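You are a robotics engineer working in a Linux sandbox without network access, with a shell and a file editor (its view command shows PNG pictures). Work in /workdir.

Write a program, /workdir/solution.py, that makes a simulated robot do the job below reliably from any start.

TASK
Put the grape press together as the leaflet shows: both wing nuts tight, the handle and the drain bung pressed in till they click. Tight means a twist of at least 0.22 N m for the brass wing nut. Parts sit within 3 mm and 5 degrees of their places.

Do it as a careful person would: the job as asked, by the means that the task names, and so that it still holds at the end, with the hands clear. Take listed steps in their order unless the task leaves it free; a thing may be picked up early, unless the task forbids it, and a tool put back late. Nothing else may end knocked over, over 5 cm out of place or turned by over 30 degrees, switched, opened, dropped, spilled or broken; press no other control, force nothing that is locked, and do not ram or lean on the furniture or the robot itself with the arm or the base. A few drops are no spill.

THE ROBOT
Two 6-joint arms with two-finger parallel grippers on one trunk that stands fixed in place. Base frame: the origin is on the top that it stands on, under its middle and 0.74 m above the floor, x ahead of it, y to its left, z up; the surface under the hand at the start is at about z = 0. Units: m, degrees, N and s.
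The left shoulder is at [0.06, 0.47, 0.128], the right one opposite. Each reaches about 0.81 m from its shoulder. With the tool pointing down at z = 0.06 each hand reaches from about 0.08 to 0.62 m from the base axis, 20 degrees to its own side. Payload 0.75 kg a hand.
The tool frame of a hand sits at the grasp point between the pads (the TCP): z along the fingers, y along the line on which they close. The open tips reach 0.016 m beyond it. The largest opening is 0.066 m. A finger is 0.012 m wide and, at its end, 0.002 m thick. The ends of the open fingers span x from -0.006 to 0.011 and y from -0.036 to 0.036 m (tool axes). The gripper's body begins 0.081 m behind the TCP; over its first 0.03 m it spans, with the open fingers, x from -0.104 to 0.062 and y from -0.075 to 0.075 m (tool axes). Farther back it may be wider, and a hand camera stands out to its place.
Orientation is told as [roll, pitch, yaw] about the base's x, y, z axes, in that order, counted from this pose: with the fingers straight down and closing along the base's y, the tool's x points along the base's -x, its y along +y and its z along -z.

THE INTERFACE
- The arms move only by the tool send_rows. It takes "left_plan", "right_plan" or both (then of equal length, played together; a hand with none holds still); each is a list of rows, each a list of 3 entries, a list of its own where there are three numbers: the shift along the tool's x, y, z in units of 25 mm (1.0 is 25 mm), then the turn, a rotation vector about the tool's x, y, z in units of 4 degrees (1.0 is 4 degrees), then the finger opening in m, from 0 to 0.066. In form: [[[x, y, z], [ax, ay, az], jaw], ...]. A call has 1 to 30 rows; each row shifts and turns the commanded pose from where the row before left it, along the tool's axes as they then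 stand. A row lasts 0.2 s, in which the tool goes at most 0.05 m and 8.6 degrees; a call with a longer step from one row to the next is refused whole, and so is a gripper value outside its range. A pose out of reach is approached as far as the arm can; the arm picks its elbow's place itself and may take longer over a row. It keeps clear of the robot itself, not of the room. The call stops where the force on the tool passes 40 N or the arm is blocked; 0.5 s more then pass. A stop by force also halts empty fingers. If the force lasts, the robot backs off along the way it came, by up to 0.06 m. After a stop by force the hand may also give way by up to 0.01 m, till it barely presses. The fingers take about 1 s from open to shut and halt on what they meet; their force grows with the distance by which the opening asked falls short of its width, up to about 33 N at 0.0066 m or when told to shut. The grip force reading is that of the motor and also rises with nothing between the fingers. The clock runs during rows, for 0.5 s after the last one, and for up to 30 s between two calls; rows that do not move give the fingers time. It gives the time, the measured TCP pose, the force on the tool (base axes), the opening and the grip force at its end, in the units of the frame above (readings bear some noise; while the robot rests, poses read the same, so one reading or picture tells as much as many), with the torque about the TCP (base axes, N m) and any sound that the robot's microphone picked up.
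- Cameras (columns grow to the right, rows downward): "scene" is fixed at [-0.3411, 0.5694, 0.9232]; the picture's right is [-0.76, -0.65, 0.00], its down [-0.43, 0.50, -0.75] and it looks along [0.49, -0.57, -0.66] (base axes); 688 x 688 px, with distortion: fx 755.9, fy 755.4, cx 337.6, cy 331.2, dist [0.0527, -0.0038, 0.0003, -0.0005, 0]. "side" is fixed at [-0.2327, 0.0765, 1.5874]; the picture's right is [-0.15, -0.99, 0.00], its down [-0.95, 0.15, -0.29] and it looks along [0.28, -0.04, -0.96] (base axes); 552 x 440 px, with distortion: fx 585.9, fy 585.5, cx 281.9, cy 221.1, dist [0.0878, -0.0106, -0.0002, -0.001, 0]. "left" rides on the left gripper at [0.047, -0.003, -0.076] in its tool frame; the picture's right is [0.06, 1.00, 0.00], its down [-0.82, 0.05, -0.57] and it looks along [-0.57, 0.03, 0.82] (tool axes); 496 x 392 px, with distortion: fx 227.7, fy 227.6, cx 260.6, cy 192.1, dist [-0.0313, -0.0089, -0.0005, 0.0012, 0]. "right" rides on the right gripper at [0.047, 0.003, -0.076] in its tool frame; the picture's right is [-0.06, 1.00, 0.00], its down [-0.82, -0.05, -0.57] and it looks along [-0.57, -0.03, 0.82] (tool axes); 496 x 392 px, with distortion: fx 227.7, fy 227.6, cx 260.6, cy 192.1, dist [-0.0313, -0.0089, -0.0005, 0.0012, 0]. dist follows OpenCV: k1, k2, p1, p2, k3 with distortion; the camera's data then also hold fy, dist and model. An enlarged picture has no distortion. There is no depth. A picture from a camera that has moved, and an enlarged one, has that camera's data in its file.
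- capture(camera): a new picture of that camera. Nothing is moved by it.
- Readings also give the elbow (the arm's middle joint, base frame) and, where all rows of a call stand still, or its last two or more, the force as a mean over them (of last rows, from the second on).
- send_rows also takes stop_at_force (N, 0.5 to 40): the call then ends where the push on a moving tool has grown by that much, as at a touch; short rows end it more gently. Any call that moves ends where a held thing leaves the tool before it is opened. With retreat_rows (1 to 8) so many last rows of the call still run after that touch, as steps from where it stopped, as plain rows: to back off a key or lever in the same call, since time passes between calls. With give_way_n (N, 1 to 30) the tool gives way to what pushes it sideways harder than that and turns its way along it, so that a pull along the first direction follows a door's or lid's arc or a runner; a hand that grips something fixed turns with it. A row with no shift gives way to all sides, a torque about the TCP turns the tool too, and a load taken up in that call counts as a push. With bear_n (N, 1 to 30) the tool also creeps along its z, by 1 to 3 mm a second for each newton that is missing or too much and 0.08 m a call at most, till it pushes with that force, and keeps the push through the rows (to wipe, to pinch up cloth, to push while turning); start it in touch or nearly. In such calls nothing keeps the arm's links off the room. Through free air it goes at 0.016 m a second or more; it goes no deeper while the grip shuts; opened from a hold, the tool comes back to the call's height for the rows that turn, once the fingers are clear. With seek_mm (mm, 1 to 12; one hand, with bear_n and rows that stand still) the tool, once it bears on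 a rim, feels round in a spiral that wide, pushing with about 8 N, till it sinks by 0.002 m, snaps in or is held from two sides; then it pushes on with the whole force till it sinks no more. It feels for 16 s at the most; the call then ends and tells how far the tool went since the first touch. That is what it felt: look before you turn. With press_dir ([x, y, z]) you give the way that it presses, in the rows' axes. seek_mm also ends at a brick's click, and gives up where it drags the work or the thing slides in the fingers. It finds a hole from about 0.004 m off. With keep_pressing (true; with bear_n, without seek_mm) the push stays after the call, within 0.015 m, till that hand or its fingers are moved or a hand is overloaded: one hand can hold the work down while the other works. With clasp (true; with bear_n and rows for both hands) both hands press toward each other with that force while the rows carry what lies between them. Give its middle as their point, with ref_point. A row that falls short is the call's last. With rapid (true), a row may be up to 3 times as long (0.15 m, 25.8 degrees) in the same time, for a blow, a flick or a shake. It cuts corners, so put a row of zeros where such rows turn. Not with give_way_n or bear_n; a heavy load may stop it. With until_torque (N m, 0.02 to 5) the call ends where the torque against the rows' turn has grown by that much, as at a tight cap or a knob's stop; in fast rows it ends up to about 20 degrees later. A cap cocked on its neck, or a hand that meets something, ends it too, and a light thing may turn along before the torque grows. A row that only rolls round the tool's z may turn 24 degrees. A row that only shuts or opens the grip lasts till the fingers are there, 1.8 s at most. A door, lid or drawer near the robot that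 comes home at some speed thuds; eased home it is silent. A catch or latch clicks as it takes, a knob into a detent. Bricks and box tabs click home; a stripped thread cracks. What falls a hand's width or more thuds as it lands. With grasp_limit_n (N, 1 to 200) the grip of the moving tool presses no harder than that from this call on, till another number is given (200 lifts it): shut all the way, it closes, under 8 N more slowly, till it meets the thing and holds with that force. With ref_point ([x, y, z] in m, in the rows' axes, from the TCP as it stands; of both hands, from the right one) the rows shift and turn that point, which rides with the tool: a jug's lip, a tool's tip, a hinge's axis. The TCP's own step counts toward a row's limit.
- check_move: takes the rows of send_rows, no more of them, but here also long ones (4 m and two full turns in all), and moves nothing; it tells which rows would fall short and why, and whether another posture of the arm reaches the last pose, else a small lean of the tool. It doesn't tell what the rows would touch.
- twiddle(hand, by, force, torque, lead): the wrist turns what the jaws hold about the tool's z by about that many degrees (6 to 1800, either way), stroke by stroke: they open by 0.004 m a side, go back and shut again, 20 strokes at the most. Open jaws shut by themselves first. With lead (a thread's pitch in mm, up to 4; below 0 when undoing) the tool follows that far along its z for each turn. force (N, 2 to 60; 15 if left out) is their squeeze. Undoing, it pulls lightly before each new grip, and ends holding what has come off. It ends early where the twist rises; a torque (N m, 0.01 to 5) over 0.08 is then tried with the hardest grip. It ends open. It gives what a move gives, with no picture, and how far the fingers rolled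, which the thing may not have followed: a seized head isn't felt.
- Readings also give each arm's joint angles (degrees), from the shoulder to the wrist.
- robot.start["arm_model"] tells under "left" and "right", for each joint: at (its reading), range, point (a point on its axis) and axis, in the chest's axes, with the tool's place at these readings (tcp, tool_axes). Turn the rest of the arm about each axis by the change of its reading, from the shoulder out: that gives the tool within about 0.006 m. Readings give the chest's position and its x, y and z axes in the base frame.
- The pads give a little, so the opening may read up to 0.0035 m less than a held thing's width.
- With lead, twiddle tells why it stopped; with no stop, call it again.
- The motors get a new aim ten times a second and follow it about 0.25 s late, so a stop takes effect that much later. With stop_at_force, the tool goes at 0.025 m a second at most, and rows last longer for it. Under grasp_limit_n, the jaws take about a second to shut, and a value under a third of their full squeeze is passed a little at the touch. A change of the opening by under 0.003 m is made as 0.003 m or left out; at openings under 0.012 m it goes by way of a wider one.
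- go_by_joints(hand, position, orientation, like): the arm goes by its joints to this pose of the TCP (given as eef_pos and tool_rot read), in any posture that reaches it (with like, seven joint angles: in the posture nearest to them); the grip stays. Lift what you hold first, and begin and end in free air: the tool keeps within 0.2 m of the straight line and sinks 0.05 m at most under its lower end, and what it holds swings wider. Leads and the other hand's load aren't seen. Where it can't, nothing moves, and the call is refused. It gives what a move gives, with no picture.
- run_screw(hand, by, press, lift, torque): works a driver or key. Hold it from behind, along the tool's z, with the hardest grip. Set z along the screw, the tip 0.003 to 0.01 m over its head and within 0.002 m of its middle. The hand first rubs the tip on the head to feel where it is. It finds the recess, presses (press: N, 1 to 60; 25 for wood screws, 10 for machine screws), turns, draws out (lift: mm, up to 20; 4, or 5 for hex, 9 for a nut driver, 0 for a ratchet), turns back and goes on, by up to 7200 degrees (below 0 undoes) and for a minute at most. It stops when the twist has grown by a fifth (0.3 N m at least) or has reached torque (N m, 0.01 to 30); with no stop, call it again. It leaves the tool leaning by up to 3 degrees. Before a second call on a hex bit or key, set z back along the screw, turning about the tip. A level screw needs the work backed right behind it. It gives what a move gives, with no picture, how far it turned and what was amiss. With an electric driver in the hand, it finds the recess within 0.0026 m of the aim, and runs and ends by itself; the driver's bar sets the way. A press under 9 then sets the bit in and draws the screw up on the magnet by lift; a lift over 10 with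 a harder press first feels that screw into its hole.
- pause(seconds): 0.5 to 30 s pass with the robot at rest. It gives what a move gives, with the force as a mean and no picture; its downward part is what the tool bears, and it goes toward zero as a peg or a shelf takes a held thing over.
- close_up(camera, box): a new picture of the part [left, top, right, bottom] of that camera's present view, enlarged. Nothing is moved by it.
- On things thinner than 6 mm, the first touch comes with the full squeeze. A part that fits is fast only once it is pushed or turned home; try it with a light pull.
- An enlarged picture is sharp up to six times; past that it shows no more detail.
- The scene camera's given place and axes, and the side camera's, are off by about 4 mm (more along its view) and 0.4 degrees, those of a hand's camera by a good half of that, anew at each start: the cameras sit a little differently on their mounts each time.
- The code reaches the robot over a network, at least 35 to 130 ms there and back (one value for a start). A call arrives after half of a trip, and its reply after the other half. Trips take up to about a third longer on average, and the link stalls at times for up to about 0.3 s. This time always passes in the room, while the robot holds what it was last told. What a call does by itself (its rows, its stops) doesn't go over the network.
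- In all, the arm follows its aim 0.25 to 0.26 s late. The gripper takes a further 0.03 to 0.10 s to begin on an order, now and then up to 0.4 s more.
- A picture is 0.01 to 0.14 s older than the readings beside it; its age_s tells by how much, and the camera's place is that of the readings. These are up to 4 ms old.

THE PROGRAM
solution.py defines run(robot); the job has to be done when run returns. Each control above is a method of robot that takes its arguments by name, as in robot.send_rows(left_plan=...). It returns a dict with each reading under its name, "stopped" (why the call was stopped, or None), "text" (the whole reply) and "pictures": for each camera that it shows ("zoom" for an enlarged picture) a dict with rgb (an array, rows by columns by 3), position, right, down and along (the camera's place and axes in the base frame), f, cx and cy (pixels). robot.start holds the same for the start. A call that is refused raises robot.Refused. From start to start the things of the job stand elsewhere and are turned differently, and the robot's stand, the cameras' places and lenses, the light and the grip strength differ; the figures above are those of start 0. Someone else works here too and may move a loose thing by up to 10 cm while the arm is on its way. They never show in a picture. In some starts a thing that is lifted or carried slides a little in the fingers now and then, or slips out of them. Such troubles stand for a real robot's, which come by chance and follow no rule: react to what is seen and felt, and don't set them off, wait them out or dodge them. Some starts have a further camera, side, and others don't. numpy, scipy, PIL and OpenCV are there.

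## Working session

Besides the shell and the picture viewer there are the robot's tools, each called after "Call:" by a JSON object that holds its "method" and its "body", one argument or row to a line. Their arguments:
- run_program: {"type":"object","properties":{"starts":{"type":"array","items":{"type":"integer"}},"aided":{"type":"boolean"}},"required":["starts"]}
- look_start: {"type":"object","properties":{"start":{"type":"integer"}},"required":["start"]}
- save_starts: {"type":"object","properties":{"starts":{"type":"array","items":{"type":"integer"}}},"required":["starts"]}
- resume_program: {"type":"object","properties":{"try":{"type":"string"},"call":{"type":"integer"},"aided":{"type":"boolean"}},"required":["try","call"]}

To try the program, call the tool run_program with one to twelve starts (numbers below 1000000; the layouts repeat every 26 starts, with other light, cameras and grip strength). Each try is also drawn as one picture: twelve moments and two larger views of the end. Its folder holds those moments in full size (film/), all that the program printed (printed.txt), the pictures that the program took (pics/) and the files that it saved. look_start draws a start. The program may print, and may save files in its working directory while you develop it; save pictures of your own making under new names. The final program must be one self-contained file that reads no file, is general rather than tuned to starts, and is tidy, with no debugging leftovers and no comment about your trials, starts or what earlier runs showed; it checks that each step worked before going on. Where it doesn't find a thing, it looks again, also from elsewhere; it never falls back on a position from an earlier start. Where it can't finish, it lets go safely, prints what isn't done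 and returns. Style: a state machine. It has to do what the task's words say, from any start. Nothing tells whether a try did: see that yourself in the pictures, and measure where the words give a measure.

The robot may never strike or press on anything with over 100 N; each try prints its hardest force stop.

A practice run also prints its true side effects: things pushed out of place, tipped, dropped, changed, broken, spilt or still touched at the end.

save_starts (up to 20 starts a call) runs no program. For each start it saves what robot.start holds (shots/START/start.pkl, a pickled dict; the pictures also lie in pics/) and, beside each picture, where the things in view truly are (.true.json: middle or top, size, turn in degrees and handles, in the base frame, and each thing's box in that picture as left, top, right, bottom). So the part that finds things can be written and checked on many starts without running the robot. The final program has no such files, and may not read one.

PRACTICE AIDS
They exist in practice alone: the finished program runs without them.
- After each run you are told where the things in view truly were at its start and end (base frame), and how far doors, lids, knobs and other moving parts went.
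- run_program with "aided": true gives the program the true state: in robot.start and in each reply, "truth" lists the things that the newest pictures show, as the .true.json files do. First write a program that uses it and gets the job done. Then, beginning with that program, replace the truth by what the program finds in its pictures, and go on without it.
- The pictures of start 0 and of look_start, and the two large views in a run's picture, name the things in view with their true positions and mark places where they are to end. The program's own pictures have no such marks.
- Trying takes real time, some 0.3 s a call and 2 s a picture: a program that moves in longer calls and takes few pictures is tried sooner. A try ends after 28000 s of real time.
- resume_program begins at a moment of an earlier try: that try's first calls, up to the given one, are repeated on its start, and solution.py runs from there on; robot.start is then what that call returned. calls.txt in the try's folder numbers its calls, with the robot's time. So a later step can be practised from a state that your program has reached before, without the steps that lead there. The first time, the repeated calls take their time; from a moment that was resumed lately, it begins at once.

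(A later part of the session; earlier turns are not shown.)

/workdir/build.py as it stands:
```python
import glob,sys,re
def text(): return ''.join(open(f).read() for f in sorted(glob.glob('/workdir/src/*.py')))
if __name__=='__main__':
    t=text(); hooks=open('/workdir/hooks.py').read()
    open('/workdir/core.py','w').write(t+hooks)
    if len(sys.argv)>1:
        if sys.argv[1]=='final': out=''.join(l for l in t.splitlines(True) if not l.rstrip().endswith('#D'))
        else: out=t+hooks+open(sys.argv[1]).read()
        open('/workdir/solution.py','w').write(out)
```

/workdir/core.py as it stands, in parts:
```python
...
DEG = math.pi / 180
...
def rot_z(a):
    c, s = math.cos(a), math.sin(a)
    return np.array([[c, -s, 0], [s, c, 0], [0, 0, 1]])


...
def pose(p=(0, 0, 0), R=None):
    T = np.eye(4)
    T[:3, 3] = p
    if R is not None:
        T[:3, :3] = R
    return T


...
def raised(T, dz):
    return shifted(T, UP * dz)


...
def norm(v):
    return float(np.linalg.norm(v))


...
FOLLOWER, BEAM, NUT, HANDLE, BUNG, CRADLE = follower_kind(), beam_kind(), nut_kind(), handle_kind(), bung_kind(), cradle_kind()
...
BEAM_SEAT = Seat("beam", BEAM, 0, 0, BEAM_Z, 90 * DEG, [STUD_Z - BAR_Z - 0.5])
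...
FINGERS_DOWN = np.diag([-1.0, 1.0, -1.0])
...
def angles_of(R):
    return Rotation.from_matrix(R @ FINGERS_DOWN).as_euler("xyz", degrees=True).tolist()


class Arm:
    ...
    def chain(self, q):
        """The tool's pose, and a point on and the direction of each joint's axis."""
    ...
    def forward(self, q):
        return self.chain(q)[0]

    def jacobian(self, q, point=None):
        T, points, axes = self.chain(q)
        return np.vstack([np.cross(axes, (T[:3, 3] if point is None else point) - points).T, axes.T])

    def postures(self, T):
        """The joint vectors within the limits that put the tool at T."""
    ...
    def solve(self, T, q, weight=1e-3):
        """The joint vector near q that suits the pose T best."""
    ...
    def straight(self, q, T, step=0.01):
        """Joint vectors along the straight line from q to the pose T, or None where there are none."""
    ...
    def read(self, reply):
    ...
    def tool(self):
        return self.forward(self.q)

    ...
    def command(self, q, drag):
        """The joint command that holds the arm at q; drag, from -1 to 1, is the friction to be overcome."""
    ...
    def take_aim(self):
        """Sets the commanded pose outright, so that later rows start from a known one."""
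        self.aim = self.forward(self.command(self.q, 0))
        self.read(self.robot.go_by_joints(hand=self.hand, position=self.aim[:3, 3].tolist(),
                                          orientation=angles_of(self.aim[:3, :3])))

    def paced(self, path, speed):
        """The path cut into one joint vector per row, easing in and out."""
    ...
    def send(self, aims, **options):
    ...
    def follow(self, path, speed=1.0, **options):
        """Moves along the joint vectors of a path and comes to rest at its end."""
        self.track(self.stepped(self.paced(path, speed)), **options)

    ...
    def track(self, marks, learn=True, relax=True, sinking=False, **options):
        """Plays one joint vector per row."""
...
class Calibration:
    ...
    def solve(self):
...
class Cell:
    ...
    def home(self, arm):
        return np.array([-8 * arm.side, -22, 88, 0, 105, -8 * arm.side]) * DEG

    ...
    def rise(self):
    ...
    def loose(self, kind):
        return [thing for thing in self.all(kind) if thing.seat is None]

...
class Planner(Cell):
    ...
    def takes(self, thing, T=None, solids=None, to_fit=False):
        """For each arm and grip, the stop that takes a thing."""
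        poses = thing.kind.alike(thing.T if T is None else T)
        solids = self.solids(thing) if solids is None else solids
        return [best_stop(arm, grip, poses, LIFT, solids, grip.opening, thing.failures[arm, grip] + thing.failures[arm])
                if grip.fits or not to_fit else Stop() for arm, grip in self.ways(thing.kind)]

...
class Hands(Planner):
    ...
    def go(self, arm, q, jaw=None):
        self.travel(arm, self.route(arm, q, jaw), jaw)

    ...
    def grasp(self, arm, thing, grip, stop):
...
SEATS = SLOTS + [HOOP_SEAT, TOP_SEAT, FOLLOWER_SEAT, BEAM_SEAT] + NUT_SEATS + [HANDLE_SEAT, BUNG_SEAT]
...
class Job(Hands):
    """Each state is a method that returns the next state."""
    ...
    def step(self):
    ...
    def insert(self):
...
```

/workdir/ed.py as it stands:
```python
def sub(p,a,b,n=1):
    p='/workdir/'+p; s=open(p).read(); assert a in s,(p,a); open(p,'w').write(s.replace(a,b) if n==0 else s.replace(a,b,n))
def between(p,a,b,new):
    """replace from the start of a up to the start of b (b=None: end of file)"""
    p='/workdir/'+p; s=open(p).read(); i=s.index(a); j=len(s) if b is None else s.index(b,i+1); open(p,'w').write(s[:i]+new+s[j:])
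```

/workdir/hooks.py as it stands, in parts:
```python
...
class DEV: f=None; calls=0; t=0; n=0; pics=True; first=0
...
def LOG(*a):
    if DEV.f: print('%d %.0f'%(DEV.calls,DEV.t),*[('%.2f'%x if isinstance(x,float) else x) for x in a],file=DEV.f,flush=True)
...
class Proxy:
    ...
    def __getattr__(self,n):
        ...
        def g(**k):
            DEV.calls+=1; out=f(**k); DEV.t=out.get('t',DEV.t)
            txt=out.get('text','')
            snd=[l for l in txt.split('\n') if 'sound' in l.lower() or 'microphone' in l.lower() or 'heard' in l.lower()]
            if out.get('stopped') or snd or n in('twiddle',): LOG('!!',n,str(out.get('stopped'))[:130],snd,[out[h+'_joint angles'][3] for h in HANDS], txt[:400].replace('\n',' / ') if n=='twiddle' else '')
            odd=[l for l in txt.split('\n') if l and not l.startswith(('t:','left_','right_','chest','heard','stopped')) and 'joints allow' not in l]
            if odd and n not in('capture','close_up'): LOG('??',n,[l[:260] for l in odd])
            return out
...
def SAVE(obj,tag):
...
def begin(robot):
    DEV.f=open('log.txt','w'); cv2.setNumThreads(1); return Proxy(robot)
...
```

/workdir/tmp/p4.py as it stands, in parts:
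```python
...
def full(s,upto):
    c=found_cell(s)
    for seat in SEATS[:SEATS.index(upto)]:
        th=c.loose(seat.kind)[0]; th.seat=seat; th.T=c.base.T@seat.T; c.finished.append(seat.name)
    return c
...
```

View /workdir/runs/037_start39/film.png

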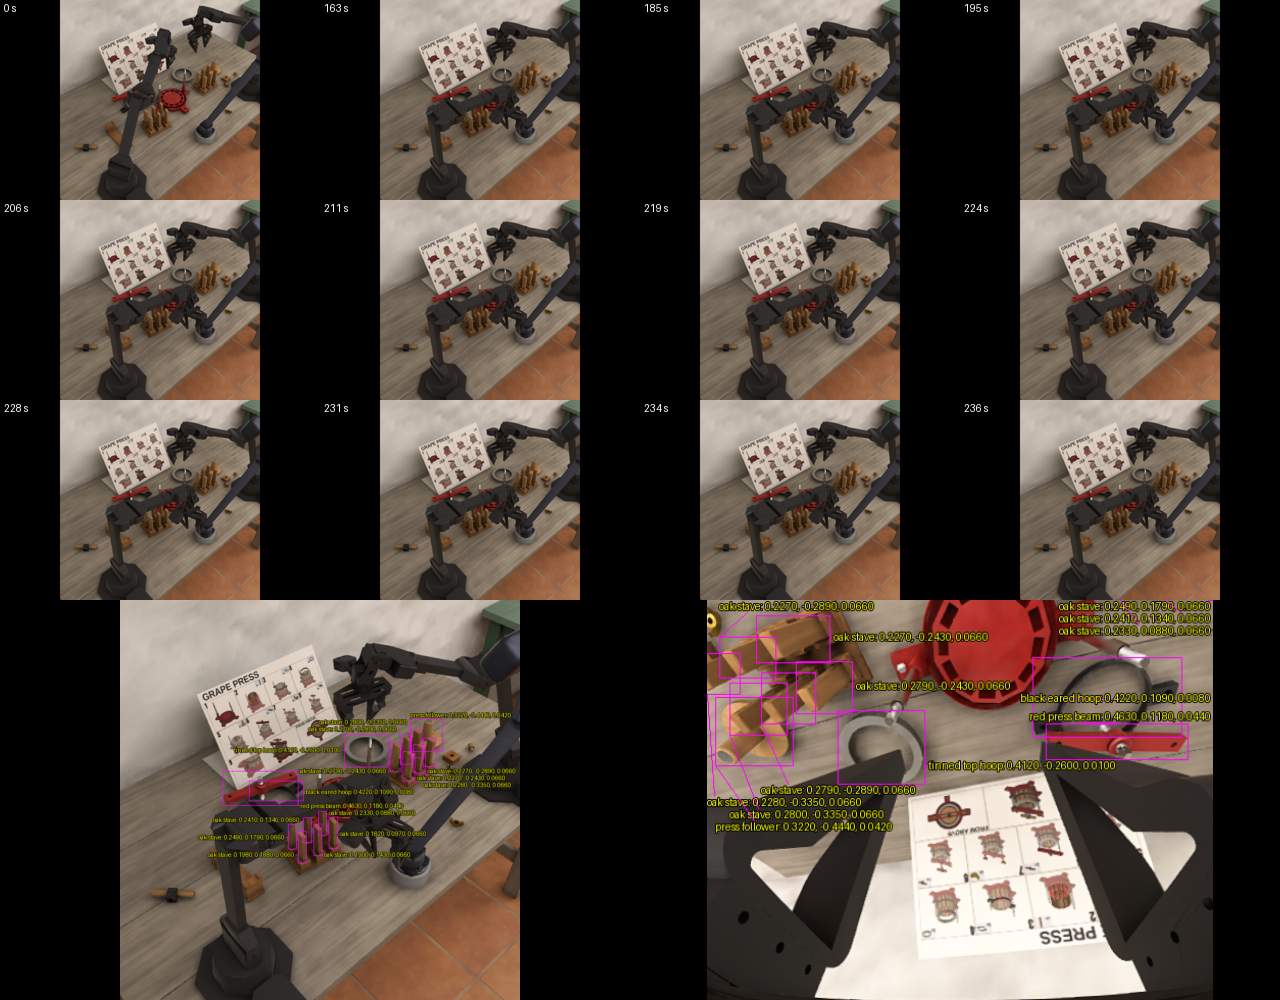

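```bash
cd /workdir; python3 - <<'E'
from ed import *
sub('hooks.py',"str(out.get('stopped'))[:130]","str(out.get('stopped')).replace('the force on the tool passed its limit at','F').replace('(the readings are from after the stop)','').replace('the commanded pose is now the measured one','cmd=meas')[:230]")
sub('hooks.py',"'heard','stopped'))","'heard','stopped','stops so far'))")
E
cat > x_18.py <<'E'

def run(robot):
    robot=begin(robot); c=Job(robot); DEV.pics=False
    while c.state!='put_down': c.step()
    a=c.arm; SAVE(c,'held'); T0=a.tool; q0=a.q.copy()
    def rep(tag): LOG(tag,'q',a.q[1:3]/DEG,'z',a.tool[2,3],'F',a.force,norm(a.force))
    def back():
        for k in range(3):
            a.take_aim(); a.bias[:]=0
            T=a.forward(a.command(q0,0))
            a.read(robot.go_by_joints(hand=a.hand,position=T[:3,3].tolist(),orientation=angles_of(T[:3,:3]))); a.aim=T
            if not a.reply['stopped']: break
        rep('back')
    def attempt(tag,f):
        try: f()
        except Stopped as e: LOG('STOP',tag)
        except robot.Refused as e: LOG('REF',tag,str(e)[:200])
        rep(tag); back()
    up=a.straight(q0,raised(T0,0.1),0.005); LOG('q top',up[-1]/DEG)
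    rep('start')
    # plain, saturated readings
    for k in (2,4,6):
        try: a.track(np.array(up[k-2:k+1]),learn=False,relax=False)
        except Stopped: pass
        rep('plain %d'%k)
    back()
    T=a.forward(a.command(up[-1],0))
    def gbj(): a.read(robot.go_by_joints(hand=a.hand,position=T[:3,3].tolist(),orientation=angles_of(T[:3,:3]))); a.aim=T
    attempt('gbj',gbj)
    a.daring=90*DEG
    attempt('slow',lambda:a.track(a.paced(up,0.05),learn=False))
    a.daring=90*DEG
    attempt('fast',lambda:a.track(a.paced(up,1),learn=False))
    a.daring=90*DEG
    attempt('giveway',lambda:a.track(a.paced(up,0.3),learn=False,give_way_n=30))
    a.daring=90*DEG
    attempt('torque',lambda:a.track(a.paced(up,0.3),learn=False,until_torque=5))
    a.daring=90*DEG
    attempt('rapid',lambda:a.track(a.paced(up,0.5),learn=False,rapid=True))
    for j,d in ((1,-8),(2,-8)):
        q=q0.copy(); q[j]+=d*DEG; q[4]-=d*DEG*.7; a.daring=90*DEG
        attempt('joint%d'%j,lambda:(a.track(a.paced([q0,q],0.3),learn=False,relax=False)))
        a.daring=0
        attempt('joint%d same drag'%j,lambda:(a.track(a.paced([q0,q],0.3),learn=False,relax=False)))
E
python3 build.py x_18.py
```

```text
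(no output)
```

Call:
{"method": "run_program", "body": {
  "starts": [26]
}}

```text
start 26: the program ran to its end; ended at 220 s after 113 calls; force stops 3, the hardest at 40 N; side effects: gp beam is still touched; gp beam does not stay where it was left; picture: runs/038_start26/film.png
truly, at the start (base frame, m): oak stave middle [0.083, 0.144, 0.066], turned -80.0 degrees; oak stave middle [0.134, 0.153, 0.066], turned -80.0 degrees; oak stave middle [0.091, 0.098, 0.066], turned -80.0 degrees; oak stave middle [0.143, 0.108, 0.066], turned -80.0 degrees; oak stave middle [0.1, 0.053, 0.066], turned -80.0 degrees; oak stave middle [0.151, 0.062, 0.066], turned -80.0 degrees; oak stave middle [0.187, -0.304, 0.066], turned -84.0 degrees; oak stave middle [0.239, -0.298, 0.066], turned -84.0 degrees; oak stave middle [0.192, -0.349, 0.066], turned -84.0 degrees; oak stave middle [0.244, -0.344, 0.066], turned -84.0 degrees; oak stave middle [0.197, -0.395, 0.066], turned -84.0 degrees; oak stave middle [0.249, -0.39, 0.066], turned -84.0 degrees; black eared hoop middle [0.425, 0.051, 0.008], turned -83.0 degrees; tinned top hoop middle [0.426, -0.221, 0.01], turned 79.0 degrees; press follower middle [0.439, -0.531, 0.042], turned -156.0 degrees; red press beam middle [0.377, 0.071, 0.044], turned 98.0 degrees
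truly, at the end (base frame, m): oak stave middle [0.083, 0.144, 0.066], turned -80.0 degrees; oak stave middle [0.134, 0.153, 0.066], turned -80.0 degrees; oak stave middle [0.091, 0.098, 0.066], turned -80.0 degrees; oak stave middle [0.143, 0.108, 0.066], turned -80.0 degrees; oak stave middle [0.1, 0.053, 0.066], turned -80.0 degrees; oak stave middle [0.151, 0.062, 0.066], turned -80.0 degrees; oak stave middle [0.187, -0.304, 0.066], turned -84.0 degrees; oak stave middle [0.239, -0.298, 0.066], turned -84.0 degrees; oak stave middle [0.192, -0.349, 0.066], turned -84.0 degrees; oak stave middle [0.244, -0.344, 0.066], turned -84.0 degrees; oak stave middle [0.197, -0.395, 0.066], turned -84.0 degrees; oak stave middle [0.249, -0.39, 0.066], turned -84.0 degrees; black eared hoop middle [0.425, 0.051, 0.008], turned -83.0 degrees; tinned top hoop middle [0.426, -0.221, 0.01], turned 79.0 degrees; press follower middle [0.439, -0.531, 0.042], turned -156.0 degrees; red press beam middle [0.378, 0.074, 0.068], turned 98.0 degrees
```

```bash
cd /workdir; ./lg 038_start26 250 | tail -n +3
```

```text
71 152 refit beam [2.7 2.6 0.2|0.8 0.0 -0.5] 0.63 656
73 156 at [-0.9 0.3 0.7|-0.0 0.2 -0.1] q [ 50.13  42.54  66.34  40.06  48.72 -68.73]
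76 160 shut [0.0 0.5 0.9|0.0 -0.1 -0.0] 33.40 32.80
77 162 q top [ 50.1   38.76  50.99  32.11  65.19 -54.65]
77 162 start q [42.36 63.82] z 0.07 F [  6.7   7.3 -11.3] 15.03
78 163 plain 2 q [42.11 62.64] z 0.08 F [  6.1   8.3 -15.9] 18.94
79 165 plain 4 q [42.05 61.79] z 0.09 F [  7.9   9.6 -18. ] 21.88
80 166 plain 6 q [41.97 61.39] z 0.09 F [ 12.6  14.1 -19.8] 27.38
82 168 back q [41.94 63.19] z 0.08 F [ 7.5  7.3 -2.4] 10.74
83 169 gbj q [41.77 51.43] z 0.14 F [ 12.1  13.  -15.3] 23.44
85 171 back q [41.9  63.08] z 0.08 F [ 6.6  7.1 -2. ] 9.90
87 184 slow q [38.13 50.6 ] z 0.18 F [-5.6 -7.4 -8.1] 12.32
89 186 back q [41.04 63.39] z 0.09 F [0.9 1.5 0.6] 1.85
90 188 !! send_rows stopped in row 7 (right hand): F 40 N ; cmd=meas [] [87.7, 52.2] 
90 188 STOP fast
90 188 fast q [40.96 51.75] z 0.14 F [ 0.8  1.1 -1.6] 2.10
92 190 back q [41.04 63.4 ] z 0.09 F [2.3 1.1 0.4] 2.58
93 193 giveway q [40.79 51.5 ] z 0.15 F [ 14.2  15.4 -10.7] 23.52
95 195 back q [41.06 63.35] z 0.09 F [1.9 2.2 1.4] 3.23
96 198 torque q [40.58 50.75] z 0.15 F [12.2 13.5 -9.7] 20.62
98 200 back q [40.95 63.51] z 0.09 F [1.4 2.8 0.1] 3.13
99 203 rapid q [40.65 50.77] z 0.15 F [14.  17.3 -7.2] 23.39
101 205 back q [41.08 63.35] z 0.09 F [3.2 2.2 1.3] 4.10
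102 206 !! send_rows stopped in row 6 (right hand): F 40 N ; cmd=meas [] [87.7, 64.5] 
102 206 STOP joint1
102 206 joint1 q [40.91 64.05] z 0.09 F [-4.8 -4.7 -1.4] 6.86
104 208 back q [40.95 64.06] z 0.09 F [ 0.4  0.2 -0.4] 0.60
105 210 !! send_rows stopped in row 8 (right hand): F 40 N ; cmd=meas [] [87.7, 64.0] 
105 210 STOP joint1 same drag
105 210 joint1 same drag q [40.82 63.56] z 0.09 F [-0.9 -1.5 -0.4] 1.79
107 212 back q [40.87 63.75] z 0.09 F [ 1.4 -0.8 -0.2] 1.62
108 214 joint2 q [41.01 55.85] z 0.14 F [-18.1 -19.4  -8.2] 27.77
110 216 back q [41.14 63.45] z 0.09 F [2.5 2.4 0.3] 3.48
111 218 joint2 same drag q [41.06 56.05] z 0.13 F [ -3.9  -3.7 -12.2] 13.33
113 220 back q [41.11 63.41] z 0.09 F [2.6 3.5 1.8] 4.72
```

```bash
cd /workdir; cat > x_19.py <<'E'

def run(robot):
    robot=begin(robot); c=Job(robot); DEV.pics=False; SEATS[:]=[BEAM_SEAT]
    c.step(); a=c.arms[0]; rec=[]
    beam=c.loose(BEAM)[0]; tk=c.takes(beam); k=min(range(len(BEAM.grips)),key=lambda k:tk[k].cost+BEAM.grips[k].cost+5*BEAM.grips[k].fits)
    def gbj(q):
        T=a.forward(q); a.read(robot.go_by_joints(hand=a.hand,position=T[:3,3].tolist(),orientation=angles_of(T[:3,:3]))); a.aim=T
    def series(tag):
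        for r in (0.52,0.47,0.42,0.35):
            T=pose(a.shoulder*(1,1,0)+rot_z(35*DEG)@(r,0,0.17),rot_z(35*DEG)@FINGERS_DOWN); q=a.postures(T)[0]
            q=q-a.offsets
            gbj(q-np.r_[0,6,0,0,0,0]*DEG) if r==.52 else None
            gbj(q)
            for j,steps in ((1,(1,2,3,4,5,6,7,6,4,2,0,-2)),(2,(1,2,3,4,2,0,-2))):
                for d in steps:
                    p=q.copy(); p[j]-=d*DEG
                    try: a.send([a.forward(p)]*3)
                    except Stopped: gbj(q); break
                    tau=a.jacobian(a.reading).T@np.r_[a.force,np.zeros(3)]; w=a.chain(a.reading)[1][3]; tau=a.jacobian(a.reading,w)[:3].T@a.force
                    rec.append((tag,r,j,d,p,a.reading.copy(),a.force.copy(),tau))
                    LOG(tag,r,j,d,'lag %.2f'%((a.reading[j]-p[j])/DEG),'moved %.2f'%((q[j]-a.reading[j])/DEG),'tau',tau[1:3],'F %.0f'%norm(a.force),'q',q[1:3]/DEG)
        gbj(c.home(a)-a.offsets); a.take_aim()
    a.follow([a.q,c.home(a)+np.r_[40,0,0,0,0,0]*DEG]); series('empty')
    c.grasp(a,beam,BEAM.grips[k],tk[k]); c.go(a,c.home(a)); a.follow([a.q,c.home(a)+np.r_[40,0,0,0,0,0]*DEG]); series('beam')
    pickle.dump(rec,open('rec.pkl','wb'))
E
python3 build.py x_19.py
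```

```text
(no output)
```

Call:
{"method": "run_program", "body": {
  "starts": [2]
}}

```text
start 2: the program crashed; ended at 218 s after 137 calls; force stops 0; side effects: none; picture: runs/039_start2/film.png
truly, at the start (base frame, m): oak stave middle [0.171, 0.124, 0.066], turned -59.0 degrees; oak stave middle [0.216, 0.151, 0.066], turned -59.0 degrees; oak stave middle [0.194, 0.084, 0.066], turned -59.0 degrees; oak stave middle [0.239, 0.111, 0.066], turned -59.0 degrees; oak stave middle [0.218, 0.045, 0.066], turned -59.0 degrees; oak stave middle [0.263, 0.072, 0.066], turned -59.0 degrees; oak stave middle [0.221, -0.333, 0.066], turned -90.0 degrees; oak stave middle [0.273, -0.334, 0.066], turned -90.0 degrees; oak stave middle [0.221, -0.379, 0.066], turned -90.0 degrees; oak stave middle [0.273, -0.38, 0.066], turned -90.0 degrees; oak stave middle [0.221, -0.425, 0.066], turned -90.0 degrees; oak stave middle [0.273, -0.426, 0.066], turned -90.0 degrees; black eared hoop middle [0.397, 0.106, 0.008], turned -90.0 degrees; tinned top hoop middle [0.402, -0.251, 0.01], turned 6.0 degrees; press follower middle [0.396, -0.452, 0.042], turned 98.0 degrees; red press beam middle [0.529, 0.338, 0.044], turned -65.0 degrees
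truly, at the end (base frame, m): oak stave middle [0.171, 0.124, 0.066], turned -59.0 degrees; oak stave middle [0.216, 0.151, 0.066], turned -59.0 degrees; oak stave middle [0.194, 0.084, 0.066], turned -59.0 degrees; oak stave middle [0.239, 0.111, 0.066], turned -59.0 degrees; oak stave middle [0.218, 0.045, 0.066], turned -59.0 degrees; oak stave middle [0.263, 0.072, 0.066], turned -59.0 degrees; oak stave middle [0.221, -0.333, 0.066], turned -90.0 degrees; oak stave middle [0.273, -0.334, 0.066], turned -90.0 degrees; oak stave middle [0.221, -0.379, 0.066], turned -90.0 degrees; oak stave middle [0.273, -0.38, 0.066], turned -90.0 degrees; oak stave middle [0.221, -0.425, 0.066], turned -90.0 degrees; oak stave middle [0.273, -0.426, 0.066], turned -90.0 degrees; black eared hoop middle [0.397, 0.106, 0.008], turned -90.0 degrees; tinned top hoop middle [0.402, -0.251, 0.01], turned 6.0 degrees; press follower middle [0.396, -0.452, 0.042], turned 98.0 degrees; red press beam middle [0.529, 0.338, 0.044], turned -64.0 degrees
Traceback (most recent call last):
  File "solution.py", line 2443, in run
    c.grasp(a,beam,BEAM.grips[k],tk[k]); c.go(a,c.home(a)); a.follow([a.q,c.home(a)+np.r_[40,0,0,0,0,0]*DEG]); series('beam')
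    ~~~~~~~^^^^^^^^^^^^^^^^^^^^^^^^^^^^
  File "solution.py", line 1922, in grasp
    raise Setback(f"the hand does not get to the {thing.kind.name}")
<run_path>.Setback: the hand does not get to the beam
```

```bash
cd /workdir; ./lg 039_start2 250 | grep -E "empty|beam |!!" | cut -d' ' -f3- | sed -e 's/  */ /g' | awk '{print}' | cut -c1-100 | awk '($3==1 && ($4==2||$4==4||$4==5||$4==7||$4==0||$4==-2)) || ($3==2 && ($4==4||$4==-2)) || /!!/'
```

```text
empty 0.52 1 2 lag 20.85 moved -18.85 tau [-1.98 -0.54] F 18 q [35.51 48.78]
empty 0.52 1 4 lag 22.89 moved -18.89 tau [-1.86 -0.53] F 16 q [35.51 48.78]
empty 0.52 1 5 lag 23.90 moved -18.90 tau [-1.9 -0.57] F 15 q [35.51 48.78]
empty 0.52 1 7 lag 25.93 moved -18.93 tau [-0.28 0.12] F 10 q [35.51 48.78]
empty 0.52 1 4 lag 22.97 moved -18.97 tau [-0.22 0.1 ] F 8 q [35.51 48.78]
empty 0.52 1 2 lag 20.97 moved -18.97 tau [-0.37 -0.01] F 7 q [35.51 48.78]
empty 0.52 1 0 lag 18.97 moved -18.97 tau [-0.5 -0.08] F 6 q [35.51 48.78]
empty 0.52 1 -2 lag 18.32 moved -20.32 tau [-2.43 -1.02] F 8 q [35.51 48.78]
empty 0.52 2 4 lag -43.39 moved 47.39 tau [-1.37 -0.49] F 8 q [35.51 48.78]
empty 0.52 2 -2 lag -49.38 moved 47.38 tau [-2.23 -0.93] F 8 q [35.51 48.78]
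empty 0.47 1 2 lag 35.16 moved -33.16 tau [-1.59 -0.62] F 7 q [22.9 69.67]
empty 0.47 1 4 lag 37.18 moved -33.18 tau [-1.26 -0.48] F 6 q [22.9 69.67]
empty 0.47 1 5 lag 38.23 moved -33.23 tau [-1.83 -0.75] F 7 q [22.9 69.67]
empty 0.47 1 7 lag 40.14 moved -33.14 tau [3.72 1.63] F 10 q [22.9 69.67]
empty 0.47 1 4 lag 37.04 moved -33.04 tau [3.04 1.3 ] F 9 q [22.9 69.67]
empty 0.47 1 2 lag 35.00 moved -33.00 tau [3.79 1.68] F 10 q [22.9 69.67]
empty 0.47 1 0 lag 32.96 moved -32.96 tau [2.53 1.04] F 9 q [22.9 69.67]
empty 0.47 1 -2 lag 31.03 moved -33.03 tau [-1.98 -0.85] F 6 q [22.9 69.67]
empty 0.47 2 4 lag -64.27 moved 68.27 tau [-1.73 -0.74] F 6 q [22.9 69.67]
empty 0.47 2 -2 lag -70.29 moved 68.29 tau [-1.3 -0.53] F 5 q [22.9 69.67]
!! send_rows stopped in row 3 (left hand): the arm was blocked; cmd=meas [] [1.4, 79.0] 
empty 0.42 2 4 lag -79.30 moved 83.30 tau [-1.51 -0.37] F 15 q [12.69 84.91]
!! send_rows stopped in row 3 (left hand): the arm was blocked; cmd=meas [] [1.6, 79.0] 
!! send_rows stopped in row 3 (left hand): the arm was blocked; cmd=meas [] [1.9, 79.0] 
!! send_rows stopped in row 3 (left hand): the arm was blocked; cmd=meas [] [2.6, 79.0] 
```

```bash
cd /workdir; python3 - <<'E'
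from ed import *
between('src/e_arm.py','    def take_aim(self):','    def paced(','''    def go_by_joints(self, command):
        self.aim = self.forward(command)
        like = np.insert(np.degrees(command) * (-self.side, 1, 1, -self.side, 1, -self.side), 2, 0)
        self.read(self.robot.go_by_joints(hand=self.hand, position=self.aim[:3, 3].tolist(),
                                          orientation=angles_of(self.aim[:3, :3]), like=like.tolist()))

    def take_aim(self):
        """Sets the commanded pose outright, so that later rows start from a known one."""
        self.go_by_joints(self.command(self.q, 0))

''')
between('x_19.py','    def gbj(q):','    def series','    gbj=a.go_by_joints\n')
E
python3 build.py x_19.py
```

```text
(no output)
```

Call:
{"method": "run_program", "body": {
  "starts": [2]
}}

```text
start 2: the program crashed; ended at 236 s after 151 calls; force stops 0; side effects: none; picture: runs/040_start2/film.png
truly, at the start (base frame, m): oak stave middle [0.171, 0.124, 0.066], turned -59.0 degrees; oak stave middle [0.216, 0.151, 0.066], turned -59.0 degrees; oak stave middle [0.194, 0.084, 0.066], turned -59.0 degrees; oak stave middle [0.239, 0.111, 0.066], turned -59.0 degrees; oak stave middle [0.218, 0.045, 0.066], turned -59.0 degrees; oak stave middle [0.263, 0.072, 0.066], turned -59.0 degrees; oak stave middle [0.221, -0.333, 0.066], turned -90.0 degrees; oak stave middle [0.273, -0.334, 0.066], turned -90.0 degrees; oak stave middle [0.221, -0.379, 0.066], turned -90.0 degrees; oak stave middle [0.273, -0.38, 0.066], turned -90.0 degrees; oak stave middle [0.221, -0.425, 0.066], turned -90.0 degrees; oak stave middle [0.273, -0.426, 0.066], turned -90.0 degrees; black eared hoop middle [0.397, 0.106, 0.008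], turned -90.0 degrees; tinned top hoop middle [0.402, -0.251, 0.01], turned 6.0 degrees; press follower middle [0.396, -0.452, 0.042], turned 98.0 degrees; red press beam middle [0.529, 0.338, 0.044], turned -65.0 degrees
truly, at the end (base frame, m): oak stave middle [0.171, 0.124, 0.066], turned -59.0 degrees; oak stave middle [0.216, 0.151, 0.066], turned -59.0 degrees; oak stave middle [0.194, 0.084, 0.066], turned -59.0 degrees; oak stave middle [0.239, 0.111, 0.066], turned -59.0 degrees; oak stave middle [0.218, 0.045, 0.066], turned -59.0 degrees; oak stave middle [0.263, 0.072, 0.066], turned -59.0 degrees; oak stave middle [0.221, -0.333, 0.066], turned -90.0 degrees; oak stave middle [0.273, -0.334, 0.066], turned -90.0 degrees; oak stave middle [0.221, -0.379, 0.066], turned -90.0 degrees; oak stave middle [0.273, -0.38, 0.066], turned -90.0 degrees; oak stave middle [0.221, -0.425, 0.066], turned -90.0 degrees; oak stave middle [0.273, -0.426, 0.066], turned -90.0 degrees; black eared hoop middle [0.397, 0.106, 0.008], turned -90.0 degrees; tinned top hoop middle [0.402, -0.251, 0.01], turned 6.0 degrees; press follower middle [0.396, -0.452, 0.042], turned 98.0 degrees; red press beam middle [0.529, 0.338, 0.044], turned -65.0 degrees
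Traceback (most recent call last):
  File "solution.py", line 2446, in run
    c.grasp(a,beam,BEAM.grips[k],tk[k]); c.go(a,c.home(a)); a.follow([a.q,c.home(a)+np.r_[40,0,0,0,0,0]*DEG]); series('beam')
    ~~~~~~~^^^^^^^^^^^^^^^^^^^^^^^^^^^^
  File "solution.py", line 1926, in grasp
    raise Setback(f"the hand does not get to the {thing.kind.name}")
<run_path>.Setback: the hand does not get to the beam
```

```bash
cd /workdir; ./lg 040_start2 250 | grep -E "empty|beam |!!|\?\?" | cut -d' ' -f3- | sed -e 's/  */ /g' | cut -c1-100 | awk '($3==1 && ($4==2||$4==4||$4==5||$4==7||$4==0||$4==-2)) || ($3==2 && ($4==4||$4==-2)) || /!!/'
```

```text
empty 0.52 1 2 lag 2.51 moved -0.51 tau [2.86 0.7 ] F 9 q [35.77 48.85]
empty 0.52 1 4 lag 3.00 moved 1.00 tau [4.33 0.3 ] F 20 q [35.77 48.85]
empty 0.52 1 5 lag 3.02 moved 1.98 tau [3.81 2.07] F 7 q [35.77 48.85]
empty 0.52 1 7 lag 2.77 moved 4.23 tau [4.25 0.79] F 15 q [35.77 48.85]
empty 0.52 1 4 lag 0.42 moved 3.58 tau [-1.68 -0.12] F 8 q [35.77 48.85]
empty 0.52 1 2 lag 0.41 moved 1.59 tau [-1.88 1.36] F 24 q [35.77 48.85]
empty 0.52 1 0 lag 0.21 moved -0.21 tau [-2.12 -0.33] F 8 q [35.77 48.85]
empty 0.52 1 -2 lag 0.08 moved -2.08 tau [-1.8 -0.38] F 6 q [35.77 48.85]
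empty 0.52 2 4 lag 0.52 moved 3.48 tau [ 1.94 -0.59] F 18 q [35.77 48.85]
empty 0.52 2 -2 lag -0.19 moved -1.81 tau [ 1.86 -0.87] F 18 q [35.77 48.85]
empty 0.47 1 2 lag 2.46 moved -0.46 tau [ 3.65 -1.19] F 21 q [23.16 69.73]
empty 0.47 1 4 lag 2.55 moved 1.45 tau [ 3.58 -1. ] F 20 q [23.16 69.73]
empty 0.47 1 5 lag 2.72 moved 2.28 tau [4.08 1.29] F 9 q [23.16 69.73]
empty 0.47 1 7 lag 2.35 moved 4.65 tau [ 3.44 -1.47] F 22 q [23.16 69.73]
empty 0.47 1 4 lag 0.08 moved 3.92 tau [-1.96 -0.02] F 7 q [23.16 69.73]
empty 0.47 1 2 lag 0.15 moved 1.85 tau [-2.76 0.06] F 11 q [23.16 69.73]
empty 0.47 1 0 lag 0.33 moved -0.33 tau [-2.22 1.37] F 17 q [23.16 69.73]
empty 0.47 1 -2 lag -0.04 moved -1.96 tau [-2.28 -0.75] F 5 q [23.16 69.73]
empty 0.47 2 4 lag 0.48 moved 3.52 tau [1.73 0.83] F 3 q [23.16 69.73]
empty 0.47 2 -2 lag -0.02 moved -1.98 tau [ 1.85 -1.59] F 17 q [23.16 69.73]
empty 0.42 1 2 lag 2.23 moved -0.23 tau [ 3.51 -1.14] F 17 q [12.94 84.97]
empty 0.42 1 4 lag 2.35 moved 1.65 tau [ 3.2 -0.19] F 12 q [12.94 84.97]
empty 0.42 1 5 lag 2.34 moved 2.66 tau [ 3.31 -0.72] F 15 q [12.94 84.97]
empty 0.42 1 7 lag 2.40 moved 4.60 tau [4.03 0.95] F 10 q [12.94 84.97]
empty 0.42 1 4 lag -0.08 moved 4.08 tau [-2.08 -1.72] F 6 q [12.94 84.97]
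empty 0.42 1 2 lag -0.06 moved 2.06 tau [-2.36 -1.56] F 5 q [12.94 84.97]
empty 0.42 1 0 lag 0.14 moved -0.14 tau [-2.08 0.41] F 9 q [12.94 84.97]
empty 0.42 1 -2 lag 0.02 moved -2.02 tau [-1.92 0.04] F 7 q [12.94 84.97]
empty 0.42 2 4 lag 1.03 moved 2.97 tau [3.15 2.32] F 8 q [12.94 84.97]
empty 0.42 2 -2 lag -0.06 moved -1.94 tau [ 2.72 -1.23] F 15 q [12.94 84.97]
empty 0.35 1 2 lag 1.87 moved 0.13 tau [ 2.75 -1.72] F 16 q [ -0.15 102.02]
empty 0.35 1 4 lag 1.95 moved 2.05 tau [ 3.12 -0.43] F 12 q [ -0.15 102.02]
empty 0.35 1 5 lag 1.83 moved 3.17 tau [ 2.98 -0.72] F 12 q [ -0.15 102.02]
empty 0.35 1 7 lag 1.95 moved 5.05 tau [ 3. -0.24] F 11 q [ -0.15 102.02]
empty 0.35 1 4 lag -0.02 moved 4.02 tau [-1.89 -1.41] F 5 q [ -0.15 102.02]
empty 0.35 1 2 lag 0.22 moved 1.78 tau [-1.35 0.81] F 8 q [ -0.15 102.02]
empty 0.35 1 0 lag 0.12 moved -0.12 tau [-2.11 -0.83] F 5 q [ -0.15 102.02]
empty 0.35 1 -2 lag -0.02 moved -1.98 tau [-1.57 -0.31] F 4 q [ -0.15 102.02]
empty 0.35 2 4 lag 0.60 moved 3.40 tau [2.74 2.29] F 8 q [ -0.15 102.02]
empty 0.35 2 -2 lag 0.14 moved -2.14 tau [ 2.57 -1.8 ] F 15 q [ -0.15 102.02]
```

```bash
cd /workdir; ./lg 040_start2 250 | tail -5; tail -12 runs/040_start2/calls.txt;  ./lg 039_start2 250 | tail -3
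```

```text
140 218 empty 0.35 2 2 lag 0.19 moved 1.81 tau [ 3.13 -0.15] F 11 q [ -0.15 102.02]
141 220 empty 0.35 2 0 lag 0.09 moved -0.09 tau [ 2.7  -1.57] F 15 q [ -0.15 102.02]
142 221 empty 0.35 2 -2 lag 0.14 moved -2.14 tau [ 2.57 -1.8 ] F 15 q [ -0.15 102.02]
146 227 refit beam [-1.1 -3.6 2.8|-0.8 -1.0 0.3] 0.74 578
148 231 at [1.2 10.6 0.2|-0.2 -0.1 1.2] q [-11.15  24.91  87.79  -9.9   60.12  56.38]
140 218.3 s send_rows
141 219.5 s send_rows
142 220.7 s send_rows
143 222.3 s go_by_joints
144 223.2 s go_by_joints
145 226.6 s send_rows
146 226.7 s close_up
147 228.6 s send_rows
148 230.9 s send_rows
149 232.5 s send_rows
150 234.1 s send_rows
151 235.7 s send_rows
129 204 ?? send_rows ['right hand out of reach, approached as far as the arm can: row 1 (row 1: joint 6 at its end (1 is at the shoulder); short by 0.019 m and 7.0 degrees)']
132 208 refit beam [-1.3 -4.1 0.2|-0.7 -0.7 0.8] 0.74 563
134 213 at [1.5 9.5 -0.2|-0.2 -1.1 1.2] q [-11.29  24.77  88.67  -9.84  58.71  55.99]
```

View /workdir/runs/040_start2/film.png

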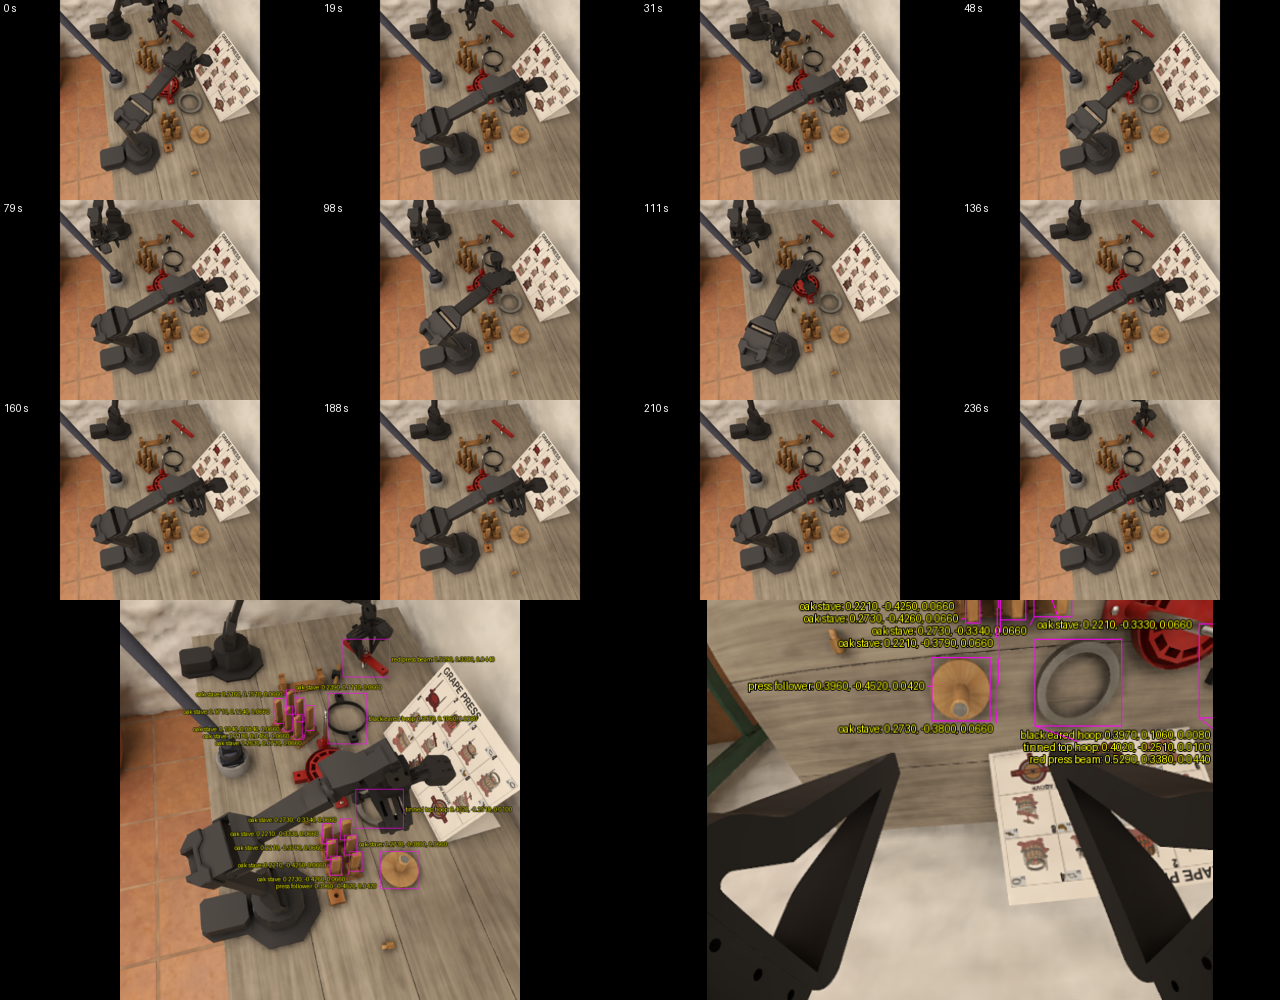

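```bash
cd /workdir; cat > x_20.py <<'E'

def run(robot):
    robot=begin(robot); c=Job(robot); DEV.pics=False; c.rise(); a=c.arms[0]
    def centre(tag):
        r0=a.reading.copy(); A=a.aim; q=a.solve(A,a.reading,1e-4); out=[]
        for s in (1,-1):
            a.send([a.forward(q+s*np.full(6,2.5*DEG))]*2+[A]*3); out.append(a.reading-q)
        LOG(tag,'first',(r0-q)/DEG,'mid',np.mean(out,0)/DEG)
    h=c.home(a); W=np.eye(6)[0]*DEG; S=np.eye(6)[1]*DEG
    a.go_by_joints(h); LOG(a.reply['text'][:60].replace('\n','/')); centre('home')
    for d in (.3,1,3): a.go_by_joints(h+d*W); centre('waist +%.1f'%d); a.go_by_joints(h); centre('back')
    a.go_by_joints(h+40*W); centre('far'); a.go_by_joints(h); centre('return')
    a.go_by_joints(h+40*W); a.go_by_joints(h); LOG('lag',(a.reading-h)/DEG); a.take_aim(); centre('return+take')
    a.take_aim(); centre('take'); a.take_aim(); centre('take')
    a.follow([a.q,h+20*W+10*S],learn=False); centre('follow'); a.take_aim(); centre('take')
    a.go_by_joints(h); q=h.copy(); q[4]=135*DEG
    a.send([a.forward(h+(q-h)*s) for s in np.linspace(0,1,8)]); LOG('limit',a.reading/DEG)
    a.send([a.forward(h+(q-h)*s) for s in np.linspace(1,0,8)]); centre('after limit'); a.take_aim(); centre('take')
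E
python3 build.py x_20.py
```

```text
(no output)
```

Call:
{"method": "run_program", "body": {
  "starts": [2]
}}

```text
start 2: the program ran to its end; ended at 89 s after 60 calls; force stops 0; side effects: none; picture: runs/041_start2/film.png
truly, at the start (base frame, m): oak stave middle [0.171, 0.124, 0.066], turned -59.0 degrees; oak stave middle [0.216, 0.151, 0.066], turned -59.0 degrees; oak stave middle [0.194, 0.084, 0.066], turned -59.0 degrees; oak stave middle [0.239, 0.111, 0.066], turned -59.0 degrees; oak stave middle [0.218, 0.045, 0.066], turned -59.0 degrees; oak stave middle [0.263, 0.072, 0.066], turned -59.0 degrees; oak stave middle [0.221, -0.333, 0.066], turned -90.0 degrees; oak stave middle [0.273, -0.334, 0.066], turned -90.0 degrees; oak stave middle [0.221, -0.379, 0.066], turned -90.0 degrees; oak stave middle [0.273, -0.38, 0.066], turned -90.0 degrees; oak stave middle [0.221, -0.425, 0.066], turned -90.0 degrees; oak stave middle [0.273, -0.426, 0.066], turned -90.0 degrees; black eared hoop middle [0.397, 0.106, 0.008], turned -90.0 degrees; tinned top hoop middle [0.402, -0.251, 0.01], turned 6.0 degrees; press follower middle [0.396, -0.452, 0.042], turned 98.0 degrees; red press beam middle [0.529, 0.338, 0.044], turned -65.0 degrees
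truly, at the end (base frame, m): oak stave middle [0.171, 0.124, 0.066], turned -59.0 degrees; oak stave middle [0.216, 0.151, 0.066], turned -59.0 degrees; oak stave middle [0.194, 0.084, 0.066], turned -59.0 degrees; oak stave middle [0.239, 0.111, 0.066], turned -59.0 degrees; oak stave middle [0.218, 0.045, 0.066], turned -59.0 degrees; oak stave middle [0.263, 0.072, 0.066], turned -59.0 degrees; oak stave middle [0.221, -0.333, 0.066], turned -90.0 degrees; oak stave middle [0.273, -0.334, 0.066], turned -90.0 degrees; oak stave middle [0.221, -0.379, 0.066], turned -90.0 degrees; oak stave middle [0.273, -0.38, 0.066], turned -90.0 degrees; oak stave middle [0.221, -0.425, 0.066], turned -90.0 degrees; oak stave middle [0.273, -0.426, 0.066], turned -90.0 degrees; black eared hoop middle [0.397, 0.106, 0.008], turned -90.0 degrees; tinned top hoop middle [0.402, -0.251, 0.01], turned 6.0 degrees; press follower middle [0.396, -0.452, 0.042], turned 98.0 degrees; red press beam middle [0.529, 0.338, 0.044], turned -65.0 degrees
```

```bash
cd /workdir; ./lg 041_start2 250 | sed -e 's/  */ /g'
```

```text
9 16 t: 15.6/left_eef_pos: [0.3108, 0.4341, 0.3479]/left_tool_rot
11 19 home first [ 0.02 1.61 -0.39 -0.18 0.49 -0.23] mid [ 0.37 0.45 0.75 -0.24 -0.22 0.42]
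14 23 waist +0.3 first [-0.08 -0.14 0.39 -0.3 -0.08 0.07] mid [ 0.03 0.35 0.69 -0.1 0.13 0.09]
17 27 back first [ 0.07 -0.28 0.49 -0.04 -0.11 -0.02] mid [ 0.1 0.51 0.43 -0.14 -0.03 0.05]
20 31 waist +1.0 first [ 0.03 -0.11 0.26 -0.25 -0.14 0.28] mid [0.24 0.38 0.76 0.09 0.02 0.44]
23 35 back first [ 0.21 -0.13 0.43 -0.13 -0.12 -0.02] mid [-0.32 0.53 0.16 0.25 0.34 -0.26]
26 39 waist +3.0 first [-0.29 -0.14 0.06 0.1 0.04 -0.13] mid [-0.04 0.55 0.38 0.1 0.26 0.08]
29 43 back first [ 0.2 -0.22 0.27 0.14 0.09 -0.18] mid [ 0.19 0.63 0.51 -0.1 0.02 0.29]
32 48 far first [-0.23 0.21 0.12 -0.03 0.1 0.18] mid [-0.06 0.83 0.28 0.11 -0.01 -0. ]
35 52 return first [ 0.1 -0.04 0.26 0.21 -0.16 -0.32] mid [ 0.05 0.61 0.16 0.03 0.27 -0.03]
37 56 lag [ 0.54 0.03 0.17 -0.19 0.08 0.09]
40 59 return+take first [-0.09 0.43 0.33 0. 0.18 0.01] mid [-0.11 0.82 -0.2 -0.06 0.35 -0.01]
43 63 take first [ 0.01 0.5 0.3 -0.01 0.21 -0. ] mid [-0.51 0.37 0.59 0.19 -0.02 -0.42]
46 67 take first [ 0.11 0.42 0.32 -0.01 0.14 0.05] mid [-0.02 0.6 0.59 0.16 -0.13 0.03]
49 73 follow first [ 0.21 0.89 0.77 0.09 -0.04 0.47] mid [ 0.29 0.88 0.19 0.03 -0.17 0.32]
52 77 take first [ 0.05 0.65 0.32 0.02 0.1 -0.02] mid [-0.13 0.57 0.71 0.04 -0.01 -0.13]
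54 80 ?? send_rows ['left hand out of reach, approached as far as the arm can: row 7 (row 7: joint 5 at its end (1 is at the shoulder); short by 0.014 m and 4.0 degrees)']
54 80 limit [ -8.08 -20.93 88.22 0.11 125.48 -8. ]
57 85 after limit first [ 0.1 1.05 0.57 -0.21 -8.8 0.1 ] mid [ 0.14 0.62 0.59 -0.22 -8.91 0.15]
60 89 take first [ 0. 0.44 0.34 -0.03 0.11 0. ] mid [-0.16 0.84 0.1 -0.05 0.21 0.04]
```

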